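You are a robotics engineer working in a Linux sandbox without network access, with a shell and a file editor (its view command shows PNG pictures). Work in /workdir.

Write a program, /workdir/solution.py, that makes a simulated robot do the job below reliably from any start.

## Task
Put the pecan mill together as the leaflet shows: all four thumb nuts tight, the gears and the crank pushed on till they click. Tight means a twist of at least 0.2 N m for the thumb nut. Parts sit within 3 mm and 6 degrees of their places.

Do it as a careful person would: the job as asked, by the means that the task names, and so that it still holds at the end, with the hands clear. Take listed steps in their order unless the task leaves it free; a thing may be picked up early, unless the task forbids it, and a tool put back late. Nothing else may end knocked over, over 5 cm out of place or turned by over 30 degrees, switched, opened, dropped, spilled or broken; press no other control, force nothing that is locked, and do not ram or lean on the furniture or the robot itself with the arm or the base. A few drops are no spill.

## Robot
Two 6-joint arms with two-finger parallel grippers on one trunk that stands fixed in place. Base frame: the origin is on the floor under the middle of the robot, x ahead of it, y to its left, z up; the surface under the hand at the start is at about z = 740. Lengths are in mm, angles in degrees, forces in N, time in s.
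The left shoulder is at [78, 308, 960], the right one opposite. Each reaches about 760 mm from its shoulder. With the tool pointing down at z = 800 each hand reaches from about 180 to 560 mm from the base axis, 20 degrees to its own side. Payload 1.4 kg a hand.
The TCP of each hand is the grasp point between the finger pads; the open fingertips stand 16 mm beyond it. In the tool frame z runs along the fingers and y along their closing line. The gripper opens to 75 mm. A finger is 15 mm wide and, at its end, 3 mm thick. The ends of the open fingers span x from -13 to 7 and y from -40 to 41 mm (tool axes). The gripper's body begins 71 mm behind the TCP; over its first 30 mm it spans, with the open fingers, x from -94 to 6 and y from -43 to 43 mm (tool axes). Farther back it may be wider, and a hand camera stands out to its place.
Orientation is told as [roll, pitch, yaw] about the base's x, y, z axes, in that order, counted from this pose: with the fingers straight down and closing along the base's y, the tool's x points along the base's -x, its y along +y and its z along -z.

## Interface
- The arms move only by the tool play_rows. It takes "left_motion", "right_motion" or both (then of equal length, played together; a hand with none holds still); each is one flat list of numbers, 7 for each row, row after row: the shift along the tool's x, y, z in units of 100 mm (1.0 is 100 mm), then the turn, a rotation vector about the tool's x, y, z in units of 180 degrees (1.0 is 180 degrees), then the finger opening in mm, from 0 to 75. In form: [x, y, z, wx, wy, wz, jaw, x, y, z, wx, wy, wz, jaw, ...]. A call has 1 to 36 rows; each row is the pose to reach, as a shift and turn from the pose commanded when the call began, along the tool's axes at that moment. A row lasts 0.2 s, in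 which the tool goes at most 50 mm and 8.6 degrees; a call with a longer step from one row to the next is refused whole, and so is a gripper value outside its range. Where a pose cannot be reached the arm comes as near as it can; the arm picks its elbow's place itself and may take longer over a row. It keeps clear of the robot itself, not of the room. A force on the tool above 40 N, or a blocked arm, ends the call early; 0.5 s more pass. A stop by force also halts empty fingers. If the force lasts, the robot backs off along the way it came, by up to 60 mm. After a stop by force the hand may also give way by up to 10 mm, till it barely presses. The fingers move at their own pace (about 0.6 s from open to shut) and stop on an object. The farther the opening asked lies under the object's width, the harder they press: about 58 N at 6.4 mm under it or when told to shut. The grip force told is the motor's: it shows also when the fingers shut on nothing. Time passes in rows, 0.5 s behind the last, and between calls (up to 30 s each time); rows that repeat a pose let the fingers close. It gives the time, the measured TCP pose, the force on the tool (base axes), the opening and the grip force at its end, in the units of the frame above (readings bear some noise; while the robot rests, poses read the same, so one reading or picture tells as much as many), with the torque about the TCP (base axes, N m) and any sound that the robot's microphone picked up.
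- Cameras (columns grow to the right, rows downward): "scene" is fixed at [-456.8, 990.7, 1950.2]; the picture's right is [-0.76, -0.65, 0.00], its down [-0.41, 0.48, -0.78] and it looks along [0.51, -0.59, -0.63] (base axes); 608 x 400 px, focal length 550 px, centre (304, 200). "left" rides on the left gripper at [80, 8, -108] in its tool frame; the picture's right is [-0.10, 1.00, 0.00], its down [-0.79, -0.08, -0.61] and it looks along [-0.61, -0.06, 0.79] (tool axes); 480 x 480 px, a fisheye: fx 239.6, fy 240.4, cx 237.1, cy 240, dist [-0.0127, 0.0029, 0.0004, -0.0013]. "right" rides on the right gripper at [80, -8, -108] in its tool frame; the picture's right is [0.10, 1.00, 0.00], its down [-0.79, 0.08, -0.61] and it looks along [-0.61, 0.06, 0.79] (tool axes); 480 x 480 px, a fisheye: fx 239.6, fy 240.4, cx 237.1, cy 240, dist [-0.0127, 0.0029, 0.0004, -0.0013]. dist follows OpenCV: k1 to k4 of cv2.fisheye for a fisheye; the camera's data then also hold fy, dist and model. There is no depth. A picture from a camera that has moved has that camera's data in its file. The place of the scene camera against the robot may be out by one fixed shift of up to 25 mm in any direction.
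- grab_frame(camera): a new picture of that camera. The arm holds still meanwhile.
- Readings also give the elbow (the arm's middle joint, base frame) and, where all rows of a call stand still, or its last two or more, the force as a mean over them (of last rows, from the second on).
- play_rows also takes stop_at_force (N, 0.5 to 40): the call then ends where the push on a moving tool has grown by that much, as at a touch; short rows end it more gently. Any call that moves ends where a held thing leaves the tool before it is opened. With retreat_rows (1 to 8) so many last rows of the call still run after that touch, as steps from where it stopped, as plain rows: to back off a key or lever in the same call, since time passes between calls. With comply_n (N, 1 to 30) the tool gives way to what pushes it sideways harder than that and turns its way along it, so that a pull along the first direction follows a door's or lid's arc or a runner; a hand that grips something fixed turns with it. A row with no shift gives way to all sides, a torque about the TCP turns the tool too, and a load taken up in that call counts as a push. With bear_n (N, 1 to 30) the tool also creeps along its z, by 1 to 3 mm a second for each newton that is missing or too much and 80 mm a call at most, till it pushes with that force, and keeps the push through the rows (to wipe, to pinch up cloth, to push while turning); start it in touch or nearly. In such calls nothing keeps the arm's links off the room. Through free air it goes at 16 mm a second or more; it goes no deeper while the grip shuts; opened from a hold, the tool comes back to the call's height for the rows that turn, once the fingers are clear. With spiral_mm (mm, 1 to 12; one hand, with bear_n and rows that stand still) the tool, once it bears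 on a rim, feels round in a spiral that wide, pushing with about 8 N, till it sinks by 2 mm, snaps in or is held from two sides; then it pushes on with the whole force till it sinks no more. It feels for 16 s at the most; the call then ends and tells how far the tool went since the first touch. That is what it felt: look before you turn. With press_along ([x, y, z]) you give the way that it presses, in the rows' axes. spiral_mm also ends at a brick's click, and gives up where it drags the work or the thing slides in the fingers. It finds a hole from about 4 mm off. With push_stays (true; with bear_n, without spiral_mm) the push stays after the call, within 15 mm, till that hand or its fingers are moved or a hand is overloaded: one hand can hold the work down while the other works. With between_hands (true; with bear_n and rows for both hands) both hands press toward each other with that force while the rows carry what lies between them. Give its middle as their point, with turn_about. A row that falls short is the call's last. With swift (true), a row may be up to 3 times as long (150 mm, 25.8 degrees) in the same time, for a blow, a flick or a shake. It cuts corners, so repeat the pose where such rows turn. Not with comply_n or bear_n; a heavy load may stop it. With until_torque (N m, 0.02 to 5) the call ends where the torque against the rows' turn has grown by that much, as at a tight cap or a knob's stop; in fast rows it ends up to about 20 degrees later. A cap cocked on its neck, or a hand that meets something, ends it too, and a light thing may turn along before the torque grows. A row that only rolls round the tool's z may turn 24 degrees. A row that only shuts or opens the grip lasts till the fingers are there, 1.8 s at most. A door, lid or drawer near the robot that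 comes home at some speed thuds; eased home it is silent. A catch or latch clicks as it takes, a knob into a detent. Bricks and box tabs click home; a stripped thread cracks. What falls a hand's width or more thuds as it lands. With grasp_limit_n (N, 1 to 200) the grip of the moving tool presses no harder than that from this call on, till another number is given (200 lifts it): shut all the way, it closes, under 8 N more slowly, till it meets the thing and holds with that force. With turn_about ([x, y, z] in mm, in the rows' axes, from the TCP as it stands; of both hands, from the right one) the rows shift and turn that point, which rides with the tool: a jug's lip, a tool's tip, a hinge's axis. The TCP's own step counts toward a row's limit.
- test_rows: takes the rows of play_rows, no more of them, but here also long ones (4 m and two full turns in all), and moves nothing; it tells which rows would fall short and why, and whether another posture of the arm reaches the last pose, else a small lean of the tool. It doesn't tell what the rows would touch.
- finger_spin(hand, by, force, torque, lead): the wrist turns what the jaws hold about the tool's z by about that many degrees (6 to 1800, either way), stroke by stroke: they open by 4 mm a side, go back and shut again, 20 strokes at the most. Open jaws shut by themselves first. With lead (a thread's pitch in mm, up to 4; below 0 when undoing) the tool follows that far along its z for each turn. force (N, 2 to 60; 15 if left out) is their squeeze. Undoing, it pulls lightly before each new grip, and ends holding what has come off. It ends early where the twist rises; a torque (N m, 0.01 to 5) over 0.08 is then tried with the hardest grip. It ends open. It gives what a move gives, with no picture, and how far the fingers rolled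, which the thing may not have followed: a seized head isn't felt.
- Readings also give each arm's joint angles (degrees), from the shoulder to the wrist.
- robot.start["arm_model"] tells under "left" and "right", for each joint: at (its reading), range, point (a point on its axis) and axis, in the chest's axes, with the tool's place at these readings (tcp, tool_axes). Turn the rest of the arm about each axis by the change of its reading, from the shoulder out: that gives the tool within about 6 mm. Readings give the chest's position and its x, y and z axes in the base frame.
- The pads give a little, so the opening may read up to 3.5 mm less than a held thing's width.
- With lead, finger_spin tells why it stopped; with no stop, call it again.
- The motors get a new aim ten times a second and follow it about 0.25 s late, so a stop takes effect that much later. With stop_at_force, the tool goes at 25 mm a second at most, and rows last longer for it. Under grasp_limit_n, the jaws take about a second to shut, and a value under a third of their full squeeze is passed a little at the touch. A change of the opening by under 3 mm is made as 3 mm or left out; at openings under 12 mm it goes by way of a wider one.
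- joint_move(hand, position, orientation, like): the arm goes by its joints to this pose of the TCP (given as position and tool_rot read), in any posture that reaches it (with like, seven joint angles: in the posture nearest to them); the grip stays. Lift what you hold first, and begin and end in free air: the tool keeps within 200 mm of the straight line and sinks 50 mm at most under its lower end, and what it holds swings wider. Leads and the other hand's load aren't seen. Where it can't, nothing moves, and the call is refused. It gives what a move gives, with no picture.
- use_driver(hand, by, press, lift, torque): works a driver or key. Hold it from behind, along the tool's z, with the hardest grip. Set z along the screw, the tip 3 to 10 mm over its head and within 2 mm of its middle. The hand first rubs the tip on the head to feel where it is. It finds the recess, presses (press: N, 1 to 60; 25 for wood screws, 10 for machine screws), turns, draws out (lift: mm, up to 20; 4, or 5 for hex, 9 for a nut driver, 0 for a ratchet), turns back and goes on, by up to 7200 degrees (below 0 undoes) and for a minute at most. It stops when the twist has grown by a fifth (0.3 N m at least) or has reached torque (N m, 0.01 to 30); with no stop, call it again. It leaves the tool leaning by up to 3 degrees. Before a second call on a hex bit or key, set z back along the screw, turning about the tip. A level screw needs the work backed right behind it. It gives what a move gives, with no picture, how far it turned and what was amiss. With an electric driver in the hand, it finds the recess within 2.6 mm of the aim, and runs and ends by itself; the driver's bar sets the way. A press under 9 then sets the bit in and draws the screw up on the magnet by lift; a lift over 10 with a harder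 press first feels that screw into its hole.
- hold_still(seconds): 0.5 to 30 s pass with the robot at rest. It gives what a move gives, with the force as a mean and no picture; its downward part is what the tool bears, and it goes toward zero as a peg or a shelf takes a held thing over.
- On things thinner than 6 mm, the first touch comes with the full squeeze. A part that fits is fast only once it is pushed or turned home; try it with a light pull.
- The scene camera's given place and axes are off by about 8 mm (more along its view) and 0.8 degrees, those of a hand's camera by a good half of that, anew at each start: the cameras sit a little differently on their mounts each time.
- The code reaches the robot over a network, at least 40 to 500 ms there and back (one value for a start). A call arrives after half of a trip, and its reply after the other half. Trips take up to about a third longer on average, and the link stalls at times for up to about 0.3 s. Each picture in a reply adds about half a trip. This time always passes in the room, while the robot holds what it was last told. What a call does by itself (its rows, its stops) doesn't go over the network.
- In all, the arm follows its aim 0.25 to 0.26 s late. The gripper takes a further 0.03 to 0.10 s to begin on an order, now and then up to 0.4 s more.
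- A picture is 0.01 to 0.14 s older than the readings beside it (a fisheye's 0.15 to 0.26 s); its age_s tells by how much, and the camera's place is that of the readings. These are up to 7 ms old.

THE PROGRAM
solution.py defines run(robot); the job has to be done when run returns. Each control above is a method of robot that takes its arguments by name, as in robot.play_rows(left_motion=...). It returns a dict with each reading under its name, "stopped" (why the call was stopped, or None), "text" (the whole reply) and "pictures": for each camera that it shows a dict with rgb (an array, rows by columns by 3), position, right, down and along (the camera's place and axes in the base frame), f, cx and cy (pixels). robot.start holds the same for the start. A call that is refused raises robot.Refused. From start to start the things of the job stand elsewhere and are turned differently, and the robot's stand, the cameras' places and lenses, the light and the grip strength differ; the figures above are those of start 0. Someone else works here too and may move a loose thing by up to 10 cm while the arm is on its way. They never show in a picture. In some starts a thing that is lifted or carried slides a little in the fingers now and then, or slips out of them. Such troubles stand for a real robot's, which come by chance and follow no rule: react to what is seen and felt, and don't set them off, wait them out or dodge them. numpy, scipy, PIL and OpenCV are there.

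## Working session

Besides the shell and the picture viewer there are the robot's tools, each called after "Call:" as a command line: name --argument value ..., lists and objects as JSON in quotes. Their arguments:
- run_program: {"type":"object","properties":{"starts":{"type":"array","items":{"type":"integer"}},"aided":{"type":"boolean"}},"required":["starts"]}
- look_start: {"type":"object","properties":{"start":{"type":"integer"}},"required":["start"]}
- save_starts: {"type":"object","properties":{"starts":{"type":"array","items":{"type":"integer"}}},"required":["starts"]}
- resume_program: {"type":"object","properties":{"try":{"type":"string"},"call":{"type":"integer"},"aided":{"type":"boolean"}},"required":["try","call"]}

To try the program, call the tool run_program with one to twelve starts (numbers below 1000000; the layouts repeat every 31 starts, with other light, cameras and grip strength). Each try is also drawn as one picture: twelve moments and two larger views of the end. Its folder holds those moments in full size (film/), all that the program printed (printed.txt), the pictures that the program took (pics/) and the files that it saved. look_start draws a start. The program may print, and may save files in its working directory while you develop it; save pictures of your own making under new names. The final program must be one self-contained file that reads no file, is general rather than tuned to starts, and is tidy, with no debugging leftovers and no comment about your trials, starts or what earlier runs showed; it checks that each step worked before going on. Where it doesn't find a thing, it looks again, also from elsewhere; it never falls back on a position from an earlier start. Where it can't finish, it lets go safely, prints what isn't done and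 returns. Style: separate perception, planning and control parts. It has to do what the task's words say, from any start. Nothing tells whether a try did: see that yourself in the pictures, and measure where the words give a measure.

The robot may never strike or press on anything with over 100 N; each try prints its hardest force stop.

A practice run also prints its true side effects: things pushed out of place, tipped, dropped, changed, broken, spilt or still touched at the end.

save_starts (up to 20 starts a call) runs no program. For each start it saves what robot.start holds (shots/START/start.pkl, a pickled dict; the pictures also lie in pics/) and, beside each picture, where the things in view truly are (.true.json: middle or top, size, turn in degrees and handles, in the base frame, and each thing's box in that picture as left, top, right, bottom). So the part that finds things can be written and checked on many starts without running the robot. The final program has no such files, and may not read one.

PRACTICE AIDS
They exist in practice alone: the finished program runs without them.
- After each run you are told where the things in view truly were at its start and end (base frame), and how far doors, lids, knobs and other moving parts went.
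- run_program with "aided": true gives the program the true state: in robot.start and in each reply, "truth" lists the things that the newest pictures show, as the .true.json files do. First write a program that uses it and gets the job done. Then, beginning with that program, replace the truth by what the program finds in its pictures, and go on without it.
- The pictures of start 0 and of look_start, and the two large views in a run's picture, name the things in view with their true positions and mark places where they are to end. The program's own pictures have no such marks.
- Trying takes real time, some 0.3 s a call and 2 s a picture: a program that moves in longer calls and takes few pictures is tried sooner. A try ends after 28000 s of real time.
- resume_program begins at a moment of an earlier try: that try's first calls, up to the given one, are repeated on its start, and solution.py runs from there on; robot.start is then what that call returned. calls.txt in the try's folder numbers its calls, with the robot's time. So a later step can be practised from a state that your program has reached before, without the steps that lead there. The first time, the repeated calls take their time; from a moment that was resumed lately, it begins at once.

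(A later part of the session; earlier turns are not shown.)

View /workdir/v/a.jpg

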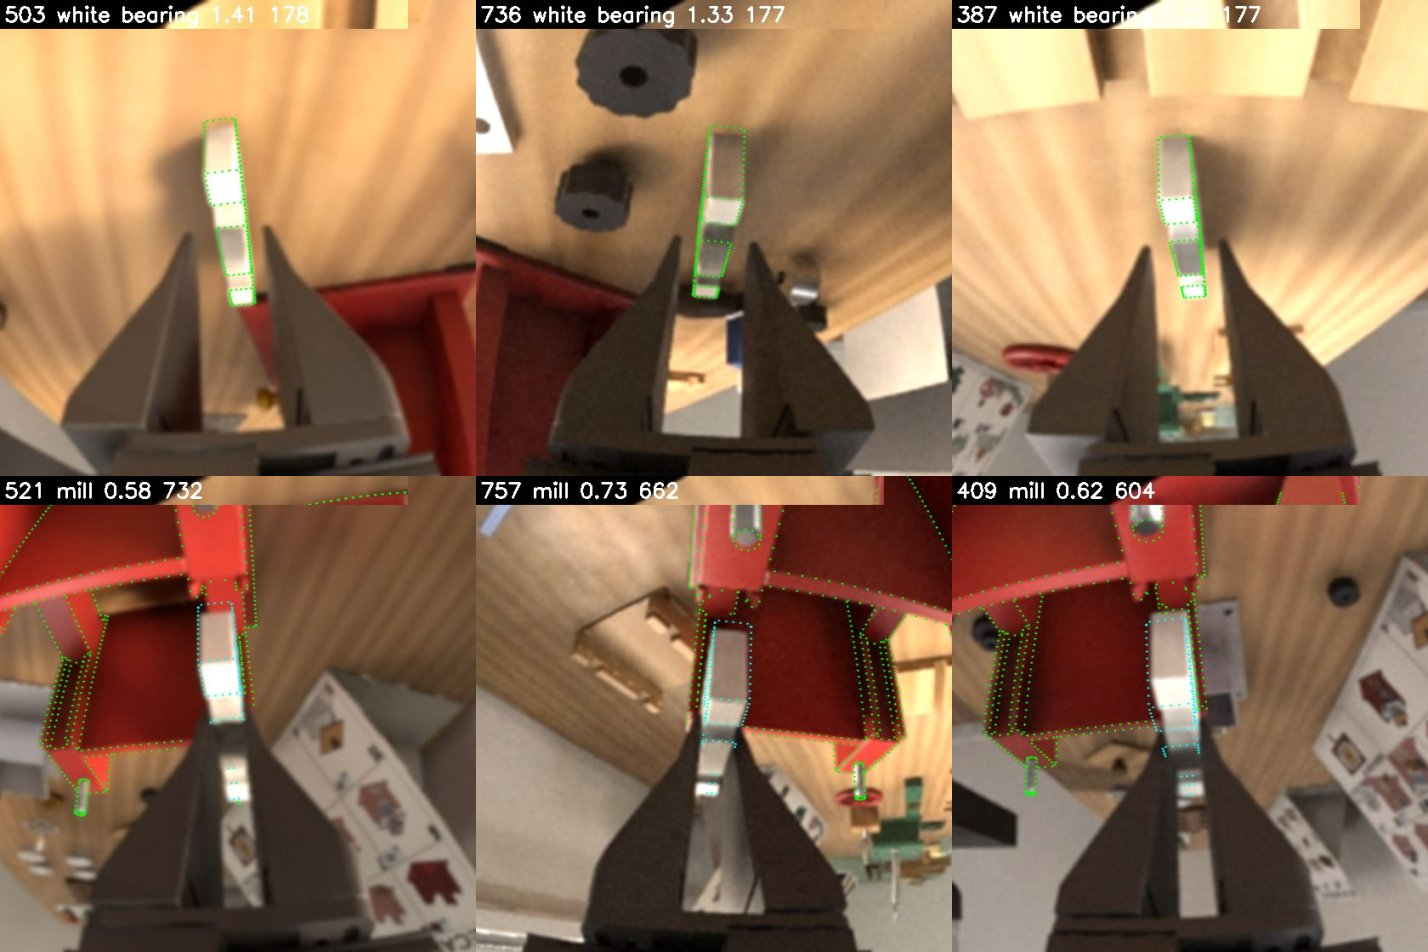

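```bash
cd /workdir; wc -l src/*; cat mk.sh; cat src/66_fitting*
```

```text
    12 src/00_head.py
    88 src/10_geometry.py
   117 src/20_shapes.py
   107 src/25_parts.py
   226 src/30_vision.py
   193 src/40_arms.py
    71 src/42_bench.py
   206 src/43_finder.py
    83 src/44_sights.py
   161 src/45_kit.py
    81 src/48_bench.py
   123 src/50_planning.py
   246 src/52_transfer.py
   134 src/54_millplan.py
   200 src/60_control.py
   158 src/62_shop.py
   154 src/64_handling.py
   331 src/66_fitting.py
    74 src/70_job.py
  2765 total
#!/bin/bash
# usage: mk.sh            -> final solution.py (debug lines stripped)
#        mk.sh w 'stmt'   -> dev build with dev/w.py and extra statements
cd /workdir
if [ $# = 0 ]; then (for f in src/*.py; do grep -v '  #D$' $f; echo; echo; done) | python3 -c "import sys;print(sys.stdin.read().rstrip())" > solution.py
else (for f in src/*.py; do cat $f; echo; echo; done; cat dev/$1.py; echo "$2") > solution.py; fi
python3 -m py_compile solution.py
# ---------------------------------------------------------------- control: work on the mill

DRAG_FORCE, DRAG_RADIUS = 9.0, 0.075  # the frame's friction on the bench (N), and how far from its middle that acts (m)


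def grasp_mill(shop, hand, tool, jaw):
    """Shuts a hand on the mill at a pose in its axes. Gives the mill's place as that hand sees it."""
    shop.go(hand, shop.bench.mill @ tool @ shift(z=-50), jaw)
    planned = shop.bench.mill
    mill = shop.look_at_mill(hand, hand.look())
    if gap(planned, mill)[0] > 15:
        raise Trouble("the mill stands a little elsewhere")
    hand.glide(mill @ tool, pace=3)
    hand.grip(0)
    if hand.width < 0.6:
        raise Trouble("the fingers have missed the mill")
    return mill


def release_mill(hand, jaw):
    hand.relax()
    hand.grip(jaw)
    hand.withdraw()


def drag(shop, way):
    """Slides the frame along a way, or along as much of it as one grip allows."""
    bench = shop.bench
    arm, grip, count = plan_drag(shop.arms, way, bench.obstacles()[:1] + bench.things()[1:] + bench.clutter)
    if not arm:
        arm, grip, count = plan_drag(shop.arms, way, bench.obstacles()[:1] + bench.things()[1:])
    if not arm:
        raise Trouble("no hand can move the mill")
    log("drag", arm.side, grip.width, count, len(way), "to", way[count - 1][:2, 3].round(), round(yaw_of(way[count - 1])))  #D
    hand = shop.call(arm)
    held = inv(upright(grasp_mill(shop, hand, grip.tool, grip.width + 18))) @ hand.tool
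    places = [blend(a, b, share) for a, b in zip(way, way[1:count]) for share in (0.5, 1)]
    extra = np.zeros(3)
    try:
        for here, there in zip([way[0]] + places, places + places[-1:]):
            if here is not there:
                step, angle = (there - here)[:3, 3] / 1000, np.radians(wrap(yaw_of(there) - yaw_of(here)))
                rate = np.hypot(np.linalg.norm(step), DRAG_RADIUS * angle) + 1e-6
                force = DRAG_FORCE * step / rate
                torque = DRAG_FORCE * DRAG_RADIUS ** 2 * angle / rate + np.cross(-there[:3, :3] @ held[:3, 3] / 1000, force)[2]
            pull = force + np.r_[extra[:2], 6.0]
            hand.lean(there @ held, pull, (torque + extra[2]) * Z + np.cross(-0.025 * Z, pull))
            rise = (hand.tool - there @ held)[2, 3]
            miss = np.r_[(there @ held - hand.tool)[:2, 3], wrap(yaw_of(there) - yaw_of(hand.tool @ inv(held)))]
            extra = np.clip(0.95 * extra + miss * (0.15, 0.15, 0.06), (-12, -12, -1.2), (12, 12, 1.2))
            log("  drag", miss, round(rise, 1), extra, hand.read("force"), hand.width, true_mill_now(shop))  #D
            if np.linalg.norm(miss[:2]) > 60:
                raise Trouble("the mill does not follow the hand")
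            if rise > 10:  # it begins to tip
                hand.lean(shift(z=-rise) @ shift(*-0.1 * rise * force) @ hand.tool, np.zeros(3))
                break
    finally:
        bench.mill = upright(hand.tool @ inv(held))
        release_mill(hand, grip.width + 18)
    bench.mill = upright(shop.look_at_mill(hand, hand.look(), 8, 3))


def stand_mill(shop):
    """Stands the frame where the hands reach all its seats, and clears the room round it."""
    bench, goal = shop.bench, None
    for _ in range(12):
        if holder(shop):
            set_aside(shop, holder(shop), bench.mill, footprint((LANE, bench.mill)))
        shove = plan_shove(shop.arms, bench, goal)
        if not shove:
            raise Trouble("there is no place for the mill within reach")
        goal = shove.way[-1]
        log("shove", goal[:2, 3].round(), round(yaw_of(goal)), len(shove.way), [p.kind.name for p in shove.in_the_way])  #D
        for part in dict.fromkeys(shove.in_the_way + stranded(shop.arms, bench, goal)):
            if not move_aside(shop, part, goal, shove.kept_free) and part in shove.in_the_way:
                bench.fixed.append(part)
        if any(part in bench.fixed for part in shove.in_the_way):
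            goal = None
        elif sum(gap(bench.mill, goal)) > 0.1:
            drag(shop, shove.way)
        else:
            return
    raise Trouble("the mill does not come to its place")


def circle_about(hand, place, out, force, radius, twist, phase):
    """Feels round in a spiral with a held part, pressing lightly and twisting it to and fro."""
    across = unit(np.cross(out, (0.3, 0.5, 0.8)))
    shares = np.linspace(0, 1, 35)[1:]
    radii = np.sqrt(shares) * np.minimum(1, 17 * (1 - shares))
    places = [pose(place[:3, 3] + radius * r * turn(out, angle) @ across, turn(out, twist * r * np.sin(np.radians(1.7 * angle))) @ place[:3, :3])
              for r, angle in zip(radii, 1080 * shares + phase)]
    hand.follow(hand.arm.joints(np.array(places) @ hand.hold.grip.tool), -force * out)


def feel_in(hand, seat, mill, stop):
    """Lets a held part in along its way, feeling round wherever it catches. Gives how far it stays short."""
    goal, out, grip, misses = mill @ stop, mill[:3, :3] @ seat.out, hand.hold.grip.tool, 0

    def short():
        return out @ (hand.tool @ inv(grip) - goal)[:3, 3]

    for _ in range(30):
        aim = max(short() - 8, -3)
        hand.glide(shift(*aim * out) @ goal @ grip, pace=2.5)
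        left = short()
        log("  in", round(aim, 1), round(left, 1), (inv(mill) @ hand.tool @ inv(grip) - stop)[:3, 3])  #D
        if left > max(aim + 4, 2):
            if misses == (3 if left > 5 else 1):
                break
            circle_about(hand, shift(*left * out) @ goal, out, 1.5 + 0.7 * misses, 4 + 1.5 * misses, seat.twist, 110 * misses)
            log("  seek", misses, round(short(), 1))  #D
            misses = (misses + 1) * (short() > left - 3)
        elif aim == -3:
            break
    return short()


def take_aim(shop, hand):
    """Measures the held part and the mill in one picture, and gives the mill's place."""
    view = hand.look()
    if check_hold(hand, view):
        raise Trouble(f"the {hand.hold.kind.name} has slid in the fingers")
    return shop.look_at_mill(hand, view)


def insert(shop, hand, seat, stop):
    """Brings a held part to its stop. Gives the mill's place as the hand sees it."""
    hold, mill, mouth = hand.hold, shop.bench.mill, seat.lead * seat.out
    log("insert", seat.kind.name, hand.name, "z", (mill @ stop @ hold.grip.tool)[:3, 2])  #D

    def out_by(step):
        return mill @ shift(*step) @ stop @ hold.grip.tool

    shop.go(shop.call(hand.arm), out_by(seat.hover))
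    for _ in range(3):
        mill = take_aim(shop, hand)
        hand.arrive(out_by(0.7 * mouth + 0.3 * seat.hover), 0.7 * mill[:3, :3] @ (mouth - seat.hover))
        mill = take_aim(shop, hand)
        hand.glide(out_by(0.2 * mouth + 0.8 * seat.hover), out_by(mouth), pace=3)
        done = False
        try:
            done = feel_in(hand, seat, mill, stop) < 2
            if not done:
                seen = inv(take_aim(shop, hand)) @ hand.tool @ inv(hold.grip.tool)
                log("  seen short", (seen - stop)[:3, 3])  #D
                done = (seen - stop)[:3, 3] @ seat.out < 2.5
            if done:
                return mill
        finally:
            if not done and has_hold(hand, hold.grip.width):
                hand.glide(out_by(mouth), out_by(seat.hover), pace=3)
    raise Trouble(f"the {seat.kind.name} does not go in")


def look_at_seat(shop, view, seat, wanted):
    """The mill's place in a picture, and the step from a wanted place to a part that has been put in; None if it does not show."""
    bench = shop.bench
    mill = shop.look_at_mill(shop.hand(view.arm), view)
    seen, match = sight_part(view, seat.kind, mill @ bench.seated[seat], bench.things(seat), spread(2, 3, 3, 2, 2, 2))
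    log("  confirm", seat.kind.name, round(match, 2), pose_step(inv(mill @ wanted) @ seen), true_seat(shop, seat, wanted))  #D
    return mill, pose_step(inv(mill @ wanted) @ seen) if match > 0.6 else None


def confirm(shop, seat, hand=None):
    """Looks whether a part that has been let go sits in its seat: from where a hand is, and else from elsewhere."""
    bench = shop.bench
    stop = bench.seated[seat]

    def sits(view):
        return look_at_seat(shop, view, seat, stop)[1] is not None

    if not (hand and sits(hand.look()) or any(map(sits, shop.gaze_near((bench.mill @ stop)[:3, 3], 3)))):
        del bench.seated[seat]
        raise PartAstray(Part(seat.kind, bench.mill @ stop))


def put_in(shop, seat):
    """Fetches a part, brings it into its seat and lets it go there."""
    if seat in shop.bench.seated:
        return confirm(shop, seat)
    hand, stop = fetch(shop, seat)
    shop.link.heard = ""
    mill = insert(shop, hand, seat, stop)
    if seat in PRESS_SEATS:
        press_home(shop, hand, mill[:3, :3] @ seat.out)
        stop = shift(*-3 * seat.out) @ stop
    let_go(hand)
    shop.bench.seated[seat], shop.bench.turned[seat] = stop, 0.0
    hand.withdraw()
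    confirm(shop, seat, hand)


def slide_box_home(shop):
    """Pushes the catch box all the way in with both fingertips, steering it to the middle."""
    bench = shop.bench
    if BOX_START not in bench.seated:
        put_in(shop, BOX_START)
    costs = seat_costs(shop.arms, BOX_PUSH, bench.mill, bench.obstacles(BOX_START))
    if costs.min() == np.inf:
        raise Trouble("no hand reaches the catch box's front")
    side, k = np.unravel_index(costs.argmin(), costs.shape)
    hand, push = shop.call(shop.arms[side]), BOX_PUSH.kind.grips[k]
    log("push", hand.name, (bench.mill @ push.tool)[:3, 2], round(costs.min(), 1))  #D
    shop.go(hand, bench.mill @ shift(*BOX_PUSH.hover) @ BOX_SEAT.place @ push.tool, push.width + SEAT_SLACK)
    mill, offset = look_at_seat(shop, hand.look(), BOX_START, BOX_SEAT.place)
    if offset is None:
        offset = pose_step(inv(BOX_SEAT.place) @ bench.seated[BOX_START])
    way = [mill @ shift(share * offset[0], y) @ BOX_SEAT.place @ push.tool for share, y in ((1, offset[1]), (0, -6), (0, 2))]
    hand.glide(*way, pace=3)
    hand.lean(way[-1], 3 * mill[:3, 1])
    left = -(inv(mill) @ hand.tool @ inv(push.tool) - BOX_SEAT.place)[1, 3]
    bench.seated[BOX_START] = shift(y=-max(left, 0)) @ BOX_SEAT.place
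    hand.glide(mill @ shift(y=-25) @ BOX_SEAT.place @ push.tool)
    offset = look_at_seat(shop, hand.look(), BOX_START, BOX_SEAT.place)[1]
    log("  pushed", round(left, 1), offset)  #D
    if (left if offset is None else min(left, -offset[1])) > 2.5:
        raise Trouble("the catch box does not slide home")
    bench.seated[BOX_SEAT] = bench.seated.pop(BOX_START)


def press_home(shop, hand, out):
    """Pushes a held gear or crank on till it clicks, while the other hand steadies the mill by its hopper."""
    def clicked():
        return "snap" in shop.link.heard or "click" in shop.link.heard

    if clicked():
        return
    bench, helper = shop.bench, shop.other(hand)
    hand.relax()
    hopper = Part(HOPPER, bench.mill @ bench.seated[HOPPER_SEAT])
    braces = picks([helper.arm], hopper, bench.obstacles(HOPPER_SEAT) + [shop.body(hand)])
    try:
        if braces:
            grasp_mill(shop, helper, inv(bench.mill) @ braces[0].place @ braces[0].grip.tool, braces[0].jaw)
            steady = helper.tool
        home = shift(*-3 * out) @ hand.tool
        for force in range(8, 36 if braces else 18, 4):
            if braces and force % 8 == 0:
                helper.lean(steady, 0.45 * (force + 4) * out - 14 * Z)
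            hand.lean(home, -force * out)
            log("  press", force, bool(braces), (hand.tool - home)[:3, 3], hand.read("force"), (helper.tool - steady)[:3, 3] if braces else "", shop.link.heard)  #D
            if clicked():
                return
        raise Trouble(f"the {hand.hold.kind.name} does not click")
    finally:
        hand.relax()
        if braces:
            release_mill(helper, braces[0].jaw)
            shop.park(helper)


NUT_PITCH, NUT_RISE, TIGHT = 1.1, 7.0, 0.3  # mm a turn; mm from the thread's start to the plate; N m
LIGHT_JAW = 23.5  # holds a nut lightly enough to slip on it when it is snug


class Strokes:
    """Clockwise strokes on a nut, through some of a sweep's poses."""

    def __init__(self, hand, seat, mill, sweep, turned):
        self.hand, self.axis, self.tools, self.at, self.turned = hand, mill @ seat.place, mill @ sweep.tools, sweep.entry, turned

    def make(self, first, last, jaw, anew=True):
        """Goes back with open fingers, if anew, and then forth. Gives the twist at the end, or None if the fingers have slipped off."""
        way = self.hand.arm.joints(shift(z=max(0.0, NUT_RISE - NUT_PITCH * self.turned)) @ self.tools)
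        back = [self.at, *np.linspace(self.at, first, abs(self.at - first) + 1, dtype=int)] * anew
        forth = [first] * anew * (1 if jaw else 3) + list(range(first + 1, last + 1)) + [last]
        try:
            self.hand.follow(way[back + forth], jaw=[SWEEP_JAW] * len(back) + [jaw] * len(forth))
        except Stopped:
            self.at = int(abs(way - self.hand.joints).max(axis=1).argmin())
            return None
        self.at, self.turned = last, self.turned + (jaw < SWEEP_JAW) * (last - first) * SWEEP_STEP / 360
        return self.hand.twist(self.axis)

    def run_down(self):
        """Turns the nut with a light grip till it is snug."""
        idle = self.make(0, len(self.tools) - 1, SWEEP_JAW) or 0.0
        while self.turned < 8:
            twist = self.make(0, len(self.tools) - 1, LIGHT_JAW)
            log("  stroke", round(self.turned, 1), twist and round(twist - idle, 2), "w", self.hand.width)  #D
            if twist is None or twist - idle > 0.12 and self.turned > 5:
                return

    def tighten(self):
        """Turns the nut with the hardest grip, bit by bit, till it resists enough. True if it does."""
        firsts = range(0, len(self.tools) - 2, 2)
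        idle = [self.make(first, first + 2, SWEEP_JAW, not first) or 0.0 for first in firsts]
        for _ in range(4):
            rises = []
            for first, free in zip(firsts, idle):
                twist = self.make(first, first + 2, 0, not first)
                log("  hard", first, round(self.turned, 1), twist and round(twist - free, 2), "w", self.hand.width, true_nut(DEV.shop, DEV.seat))  #D
                if twist is None or self.hand.width < 19:
                    return False
                rises.append(twist - free)
                if rises[-1] > 1.4 * TIGHT or min([0, *rises][-2:]) > TIGHT:
                    return True
        return False


def screw_down(shop, seat):
    """Runs a nut down its stud and tightens it."""
    bench = shop.bench
    if seat not in bench.seated:
        put_in(shop, seat)
    sweep = plan_sweep(shop.arms, seat, bench.mill, bench.obstacles(seat))
    if not sweep.arm:
        raise Trouble("no hand can turn the thumb nut")
    hand, entry = shop.call(sweep.arm), sweep.tools[sweep.entry]
    log("screw", hand.name, len(sweep.tools), "tilt", round(np.degrees(np.arccos(-entry[2, 2]))))  #D
    DEV.shop, DEV.seat = shop, seat  #D
    shop.go(hand, bench.mill @ shift(z=SWEEP_HOVER) @ entry, SWEEP_JAW)
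    mill = shop.look_at_mill(hand, hand.look())
    hand.arrive(mill @ shift(z=NUT_RISE + 13) @ entry, -8 * Z)
    mill = shop.look_at_mill(hand, hand.look())
    hand.glide(mill @ shift(z=NUT_RISE) @ entry, pace=2.5)
    strokes = Strokes(hand, seat, mill, sweep, bench.turned.get(seat, 0.0))
    try:
        strokes.run_down()
        tight = strokes.turned > 5 and strokes.tighten()
    finally:
        bench.turned[seat] = min(strokes.turned, 5.5)
        hand.relax()
        hand.grip(SWEEP_JAW)
        hand.glide(*(mill @ sweep.tools[np.linspace(strokes.at, sweep.entry, 6).round().astype(int)]),
                   mill @ shift(z=SWEEP_HOVER) @ entry, pace=8)
    bench.seated[seat] = seat.place
    confirm(shop, seat, hand)
    if not tight:
        raise Trouble("the thumb nut does not come tight")
```

```bash
cd /workdir; cat src/70_job* src/64_handling*
```

```text
# ---------------------------------------------------------------- the job

def recover(shop, trouble):
    """Brings the hands and what is known of the bench in order again after a step has gone wrong."""
    spots = []
    if isinstance(trouble, PartAstray):
        shop.bench.loose = [part for part in shop.bench.loose if part is not trouble.part]
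        spots.append(trouble.part.place[:3, 3])
    for hand in shop.hands:
        if hand.hold and not has_hold(hand, hand.hold.grip.width):
            spots.append(hand.tool[:3, 3])
            hand.hold = None
        if not hand.hold and abs(hand.goal - PARK).max() > 5:
            if hand.jaw == 0:
                hand.grip(hand.width + 12)
            hand.withdraw(30)
    if isinstance(trouble, MillAstray):
        shop.bench.mill = shop.locate_mill(shop.gaze_near(shop.bench.mill[:3, 3] + 90 * Z, 3)).place
    if spots and shop.lacking():
        shop.search(spots)


def attempt(shop, step, *arguments):
    """Does a step, and tries again when it goes wrong."""
    trouble = None
    for _ in range(6):
        try:
            if trouble and shop.bench:
                recover(shop, trouble)
            return step(shop, *arguments)
        except Trouble as new:
            trouble = new
            print(f"Trying again: {trouble}.")
            log("TROUBLE", trouble, trace=True)  #D
    raise trouble


def steps():
    """The job's steps in the leaflet's order, each with what it is called."""
    yield "finding the parts", Shop.survey
    yield "standing the frame within reach", stand_mill
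    for seat in LEAFLET:
        yield f"putting the {seat.kind.name} in", put_in, BOX_START if seat is BOX_SEAT else seat
        if seat is BOX_SEAT:
            yield "sliding the catch box home", slide_box_home
        if seat in NUT_SEATS:
            yield "tightening the thumb nut", screw_down, seat


def clear_away(shop):
    """Lays down what is still held, and takes the hands out of the way."""
    if holder(shop):
        set_aside(shop, holder(shop), shop.bench.mill, False)
    for hand in shop.hands:
        shop.park(hand)


def run(robot):
    shop, left = Shop(robot), list(steps())
    shop, left = dev_begin(robot, shop, left)  #D
    try:
        while left:
            dev_step(shop, left)  #D
            attempt(shop, *left[0][1:])
            left.pop(0)
    except Trouble as trouble:
        print(f"Giving up: {trouble}. Not done: {'; '.join(step[0] for step in left)}.")
    try:
        attempt(shop, clear_away)
    except Trouble as trouble:
        print(f"The hands are not clear: {trouble}.")
    if not left:
        print("The mill is put together.")
    dev_end(shop)  #D
# ---------------------------------------------------------------- control: picking up, laying down, handing over

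def has_hold(hand, width):
    return max(0.6, width - 5.5) < hand.width < width + 3.5


def check_hold(hand, view):
    """Measures how a part sits in the fingers. True if it has slid in them."""
    hold = hand.hold
    if not has_hold(hand, hold.grip.width):
        raise Trouble(f"the {hold.kind.name} is no longer in the {hand.name} hand")
    tool, match, slid = sight_held(view, hold.kind, hold.taken, hold.match)
    log("  held", round(match, 2), "SLID" * slid, pose_step(inv(hold.taken) @ tool), "w", hand.width)  #D
    if slid or match < 0.5: note(view, f"held {match:.2f}", (hold.kind.shape, inv(tool @ hand.arm.mount), [view.hand]))  #D
    hold.grip, hold.match = hold.grip._replace(tool=tool), match
    if slid:
        hold.taken = tool
    return slid


def close_in(shop, pick, doubt, sure, screens=()):
    """Brings the open fingers round a part, looking twice on the way, and shuts them."""
    hand, part, planned = shop.hand(pick.arm), pick.part, pick.part.place
    relative = inv(planned) @ pick.place @ pick.grip.tool
    approach, things = -55 * (planned @ relative)[:3, 2], shop.bench.things(part) + list(screens)
    shop.go(hand, shift(*approach) @ planned @ relative, pick.jaw)
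    for share, pace in ((0.25, 8), (0, 3)):
        view = hand.look()
        seen, match = sight_part(view, part.kind, part.place, things, doubt + shop.calibration.doubt(view, part.place))
        log("  see", part.kind.name, round(match, 2), pose_step(inv(part.place) @ seen))  #D
        if match < (sure if share else 0.8 * sure):
            raise PartAstray(part)
        part.place = seen
        if part in shop.bench.loose and gap(planned, seen)[0] > 12:
            raise Trouble(f"the {part.kind.name} lies a little elsewhere")
        hand.glide(shift(*share * approach) @ seen @ relative, pace=pace)
    miss = pose_step(inv(part.place @ relative) @ hand.tool)
    hand.grip(0)
    log("  shut", miss, "w", hand.width)  #D
    if not has_hold(hand, pick.grip.width):
        hand.grip(pick.jaw)
        hand.glide(shift(*approach) @ hand.tool)
        raise PartAstray(part)
    hand.hold = Hold(hand.arm, part, pick.grip, miss)
    return hand


def take(shop, pick):
    """Picks a part up from the bench."""
    log("take", pick.part.kind.name, pick.part.place[:3, 3].round(), pick.arm.side, "cost", round(pick.cost, 1), "jaw", pick.jaw, "z", (pick.place @ pick.grip.tool)[:3, 2])  #D
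    shop.call(pick.arm)
    hand = close_in(shop, pick, bench_doubt(pick.part.place, 6, pick.part.kind.lift, 4), 0.85)
    shop.bench.loose.remove(pick.part)
    hand.glide(shift(z=40) @ hand.arm.tool(hand.goal), pace=6)
    check_hold(hand, hand.look())
    return hand


def let_go(hand, slack=SEAT_SLACK + 2):
    """Opens the fingers where they are, without a jerk."""
    width, hand.hold = hand.hold.grip.width, None
    hand.relax()
    hand.grip(min(OPEN, width + slack))


def lay_down(shop, hand, place):
    log("lay", hand.hold.kind.name, place[:3, 3].round())  #D
    hold = hand.hold
    shop.go(hand, shift(z=40) @ place @ hold.grip.tool)
    if check_hold(hand, hand.look()):
        raise Trouble(f"the {hold.kind.name} has slid in the fingers")
    hand.glide(shift(z=4) @ place @ hold.grip.tool)
    hand.glide(shift(z=-1) @ place @ hold.grip.tool, pace=1.5, force=-1.2 * Z)
    log("  down", pose_step(inv(place) @ hand.tool @ inv(hold.grip.tool)))  #D
    let_go(hand, PICK_SLACK)
    hold.part.place = place
    shop.bench.loose.append(hold.part)
    hand.withdraw(55)


def hand_over(shop, giver, put):
    log("hand over", giver.hold.kind.name, "to grip", put.taker.grip.width)  #D
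    shop.go(giver, put.place @ giver.hold.grip.tool)
    if check_hold(giver, giver.look()):
        raise Trouble(f"the {giver.hold.kind.name} has slid in the fingers")
    part = giver.hold.part
    part.place = giver.tool @ inv(giver.hold.grip.tool)
    pick = put.taker._replace(part=part, place=part.place @ inv(put.place) @ put.taker.place)
    taker = close_in(shop, pick, spread(3, 3, 3, 2, 2, 2), 0.55, [(hand_shape(round(giver.width)), giver.tool)])
    taker.relax()
    let_go(giver, 8)
    giver.withdraw()
    shop.park(giver)
    check_hold(taker, taker.look())


def holder(shop):
    return next((hand for hand in shop.hands if hand.hold), None)


def set_aside(shop, hand, mill, kept_free):
    """Lays a held part down where it is out of the way."""
    put = plan_aside(shop.arms, shop.bench, [hand.hold], mill, kept_free, -1.0)
    if not put.hold:
        raise Trouble(f"there is no room for the {hand.hold.kind.name}")
    lay_down(shop, hand, put.place)


def move_aside(shop, part, mill, kept_free):
    """Moves a loose part out of the way, if a hand can. The mill is to stand at a place."""
    for clutter in (shop.bench.clutter, []):
        holds = any_picks(shop.arms, part, shop.bench.obstacles(part) + clutter)
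        put = plan_aside(shop.arms, shop.bench, holds, mill, kept_free) if holds else NO_PUT
        if put.hold:
            set_aside(shop, take(shop, put.hold), mill, kept_free)
            return True
    return False


def regrasp(shop, hand, seat):
    bench = shop.bench
    onward = seat_costs(shop.arms, seat, bench.mill, bench.obstacles())
    for clutter in (bench.clutter, []):
        put = plan_regrasp(shop.arms, bench, [hand.hold], onward, bench.obstacles() + clutter, -1.0)
        if put.hold:
            return hand_over(shop, hand, put) if put.taker else lay_down(shop, hand, put.place)
    raise Trouble(f"the {seat.kind.name} cannot be taken anew")


def fetch(shop, seat):
    """Gets a part into a hand with a grip that can seat it. Gives the hand, and the part's place in the mill's axes."""
    bench = shop.bench
    for _ in range(10):
        hand = holder(shop)
        if hand and hand.hold.kind is not seat.kind:
            set_aside(shop, hand, bench.mill, footprint((LANE, bench.mill)))
        elif hand:
            stop = best_stop(hand.hold, seat, bench)
            if stop is not None:
                return hand, stop
            regrasp(shop, hand, seat)
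        elif not any(part.kind is seat.kind for part in bench.loose):
            shop.search([])
            if seat.kind in shop.lacking():
                raise Trouble(f"the {seat.kind.name} is not to be found")
        elif pick := plan_fetch(shop.arms, bench, seat):
            take(shop, pick)
        else:
            blocker = find_blocker(shop.arms, bench, seat)
            near = [(Shape([barrel(110, (0, 1))]), upright(part.place)) for part in bench.loose if part.kind is seat.kind]
            kept_free = np.any([footprint(thing) for thing in near + [(LANE, bench.mill)]], axis=0)
            if not (blocker and move_aside(shop, blocker, bench.mill, kept_free)):
                raise Trouble(f"no hand can bring the {seat.kind.name} to its place")
    raise Trouble(f"no good grip on the {seat.kind.name} is to be had")
```

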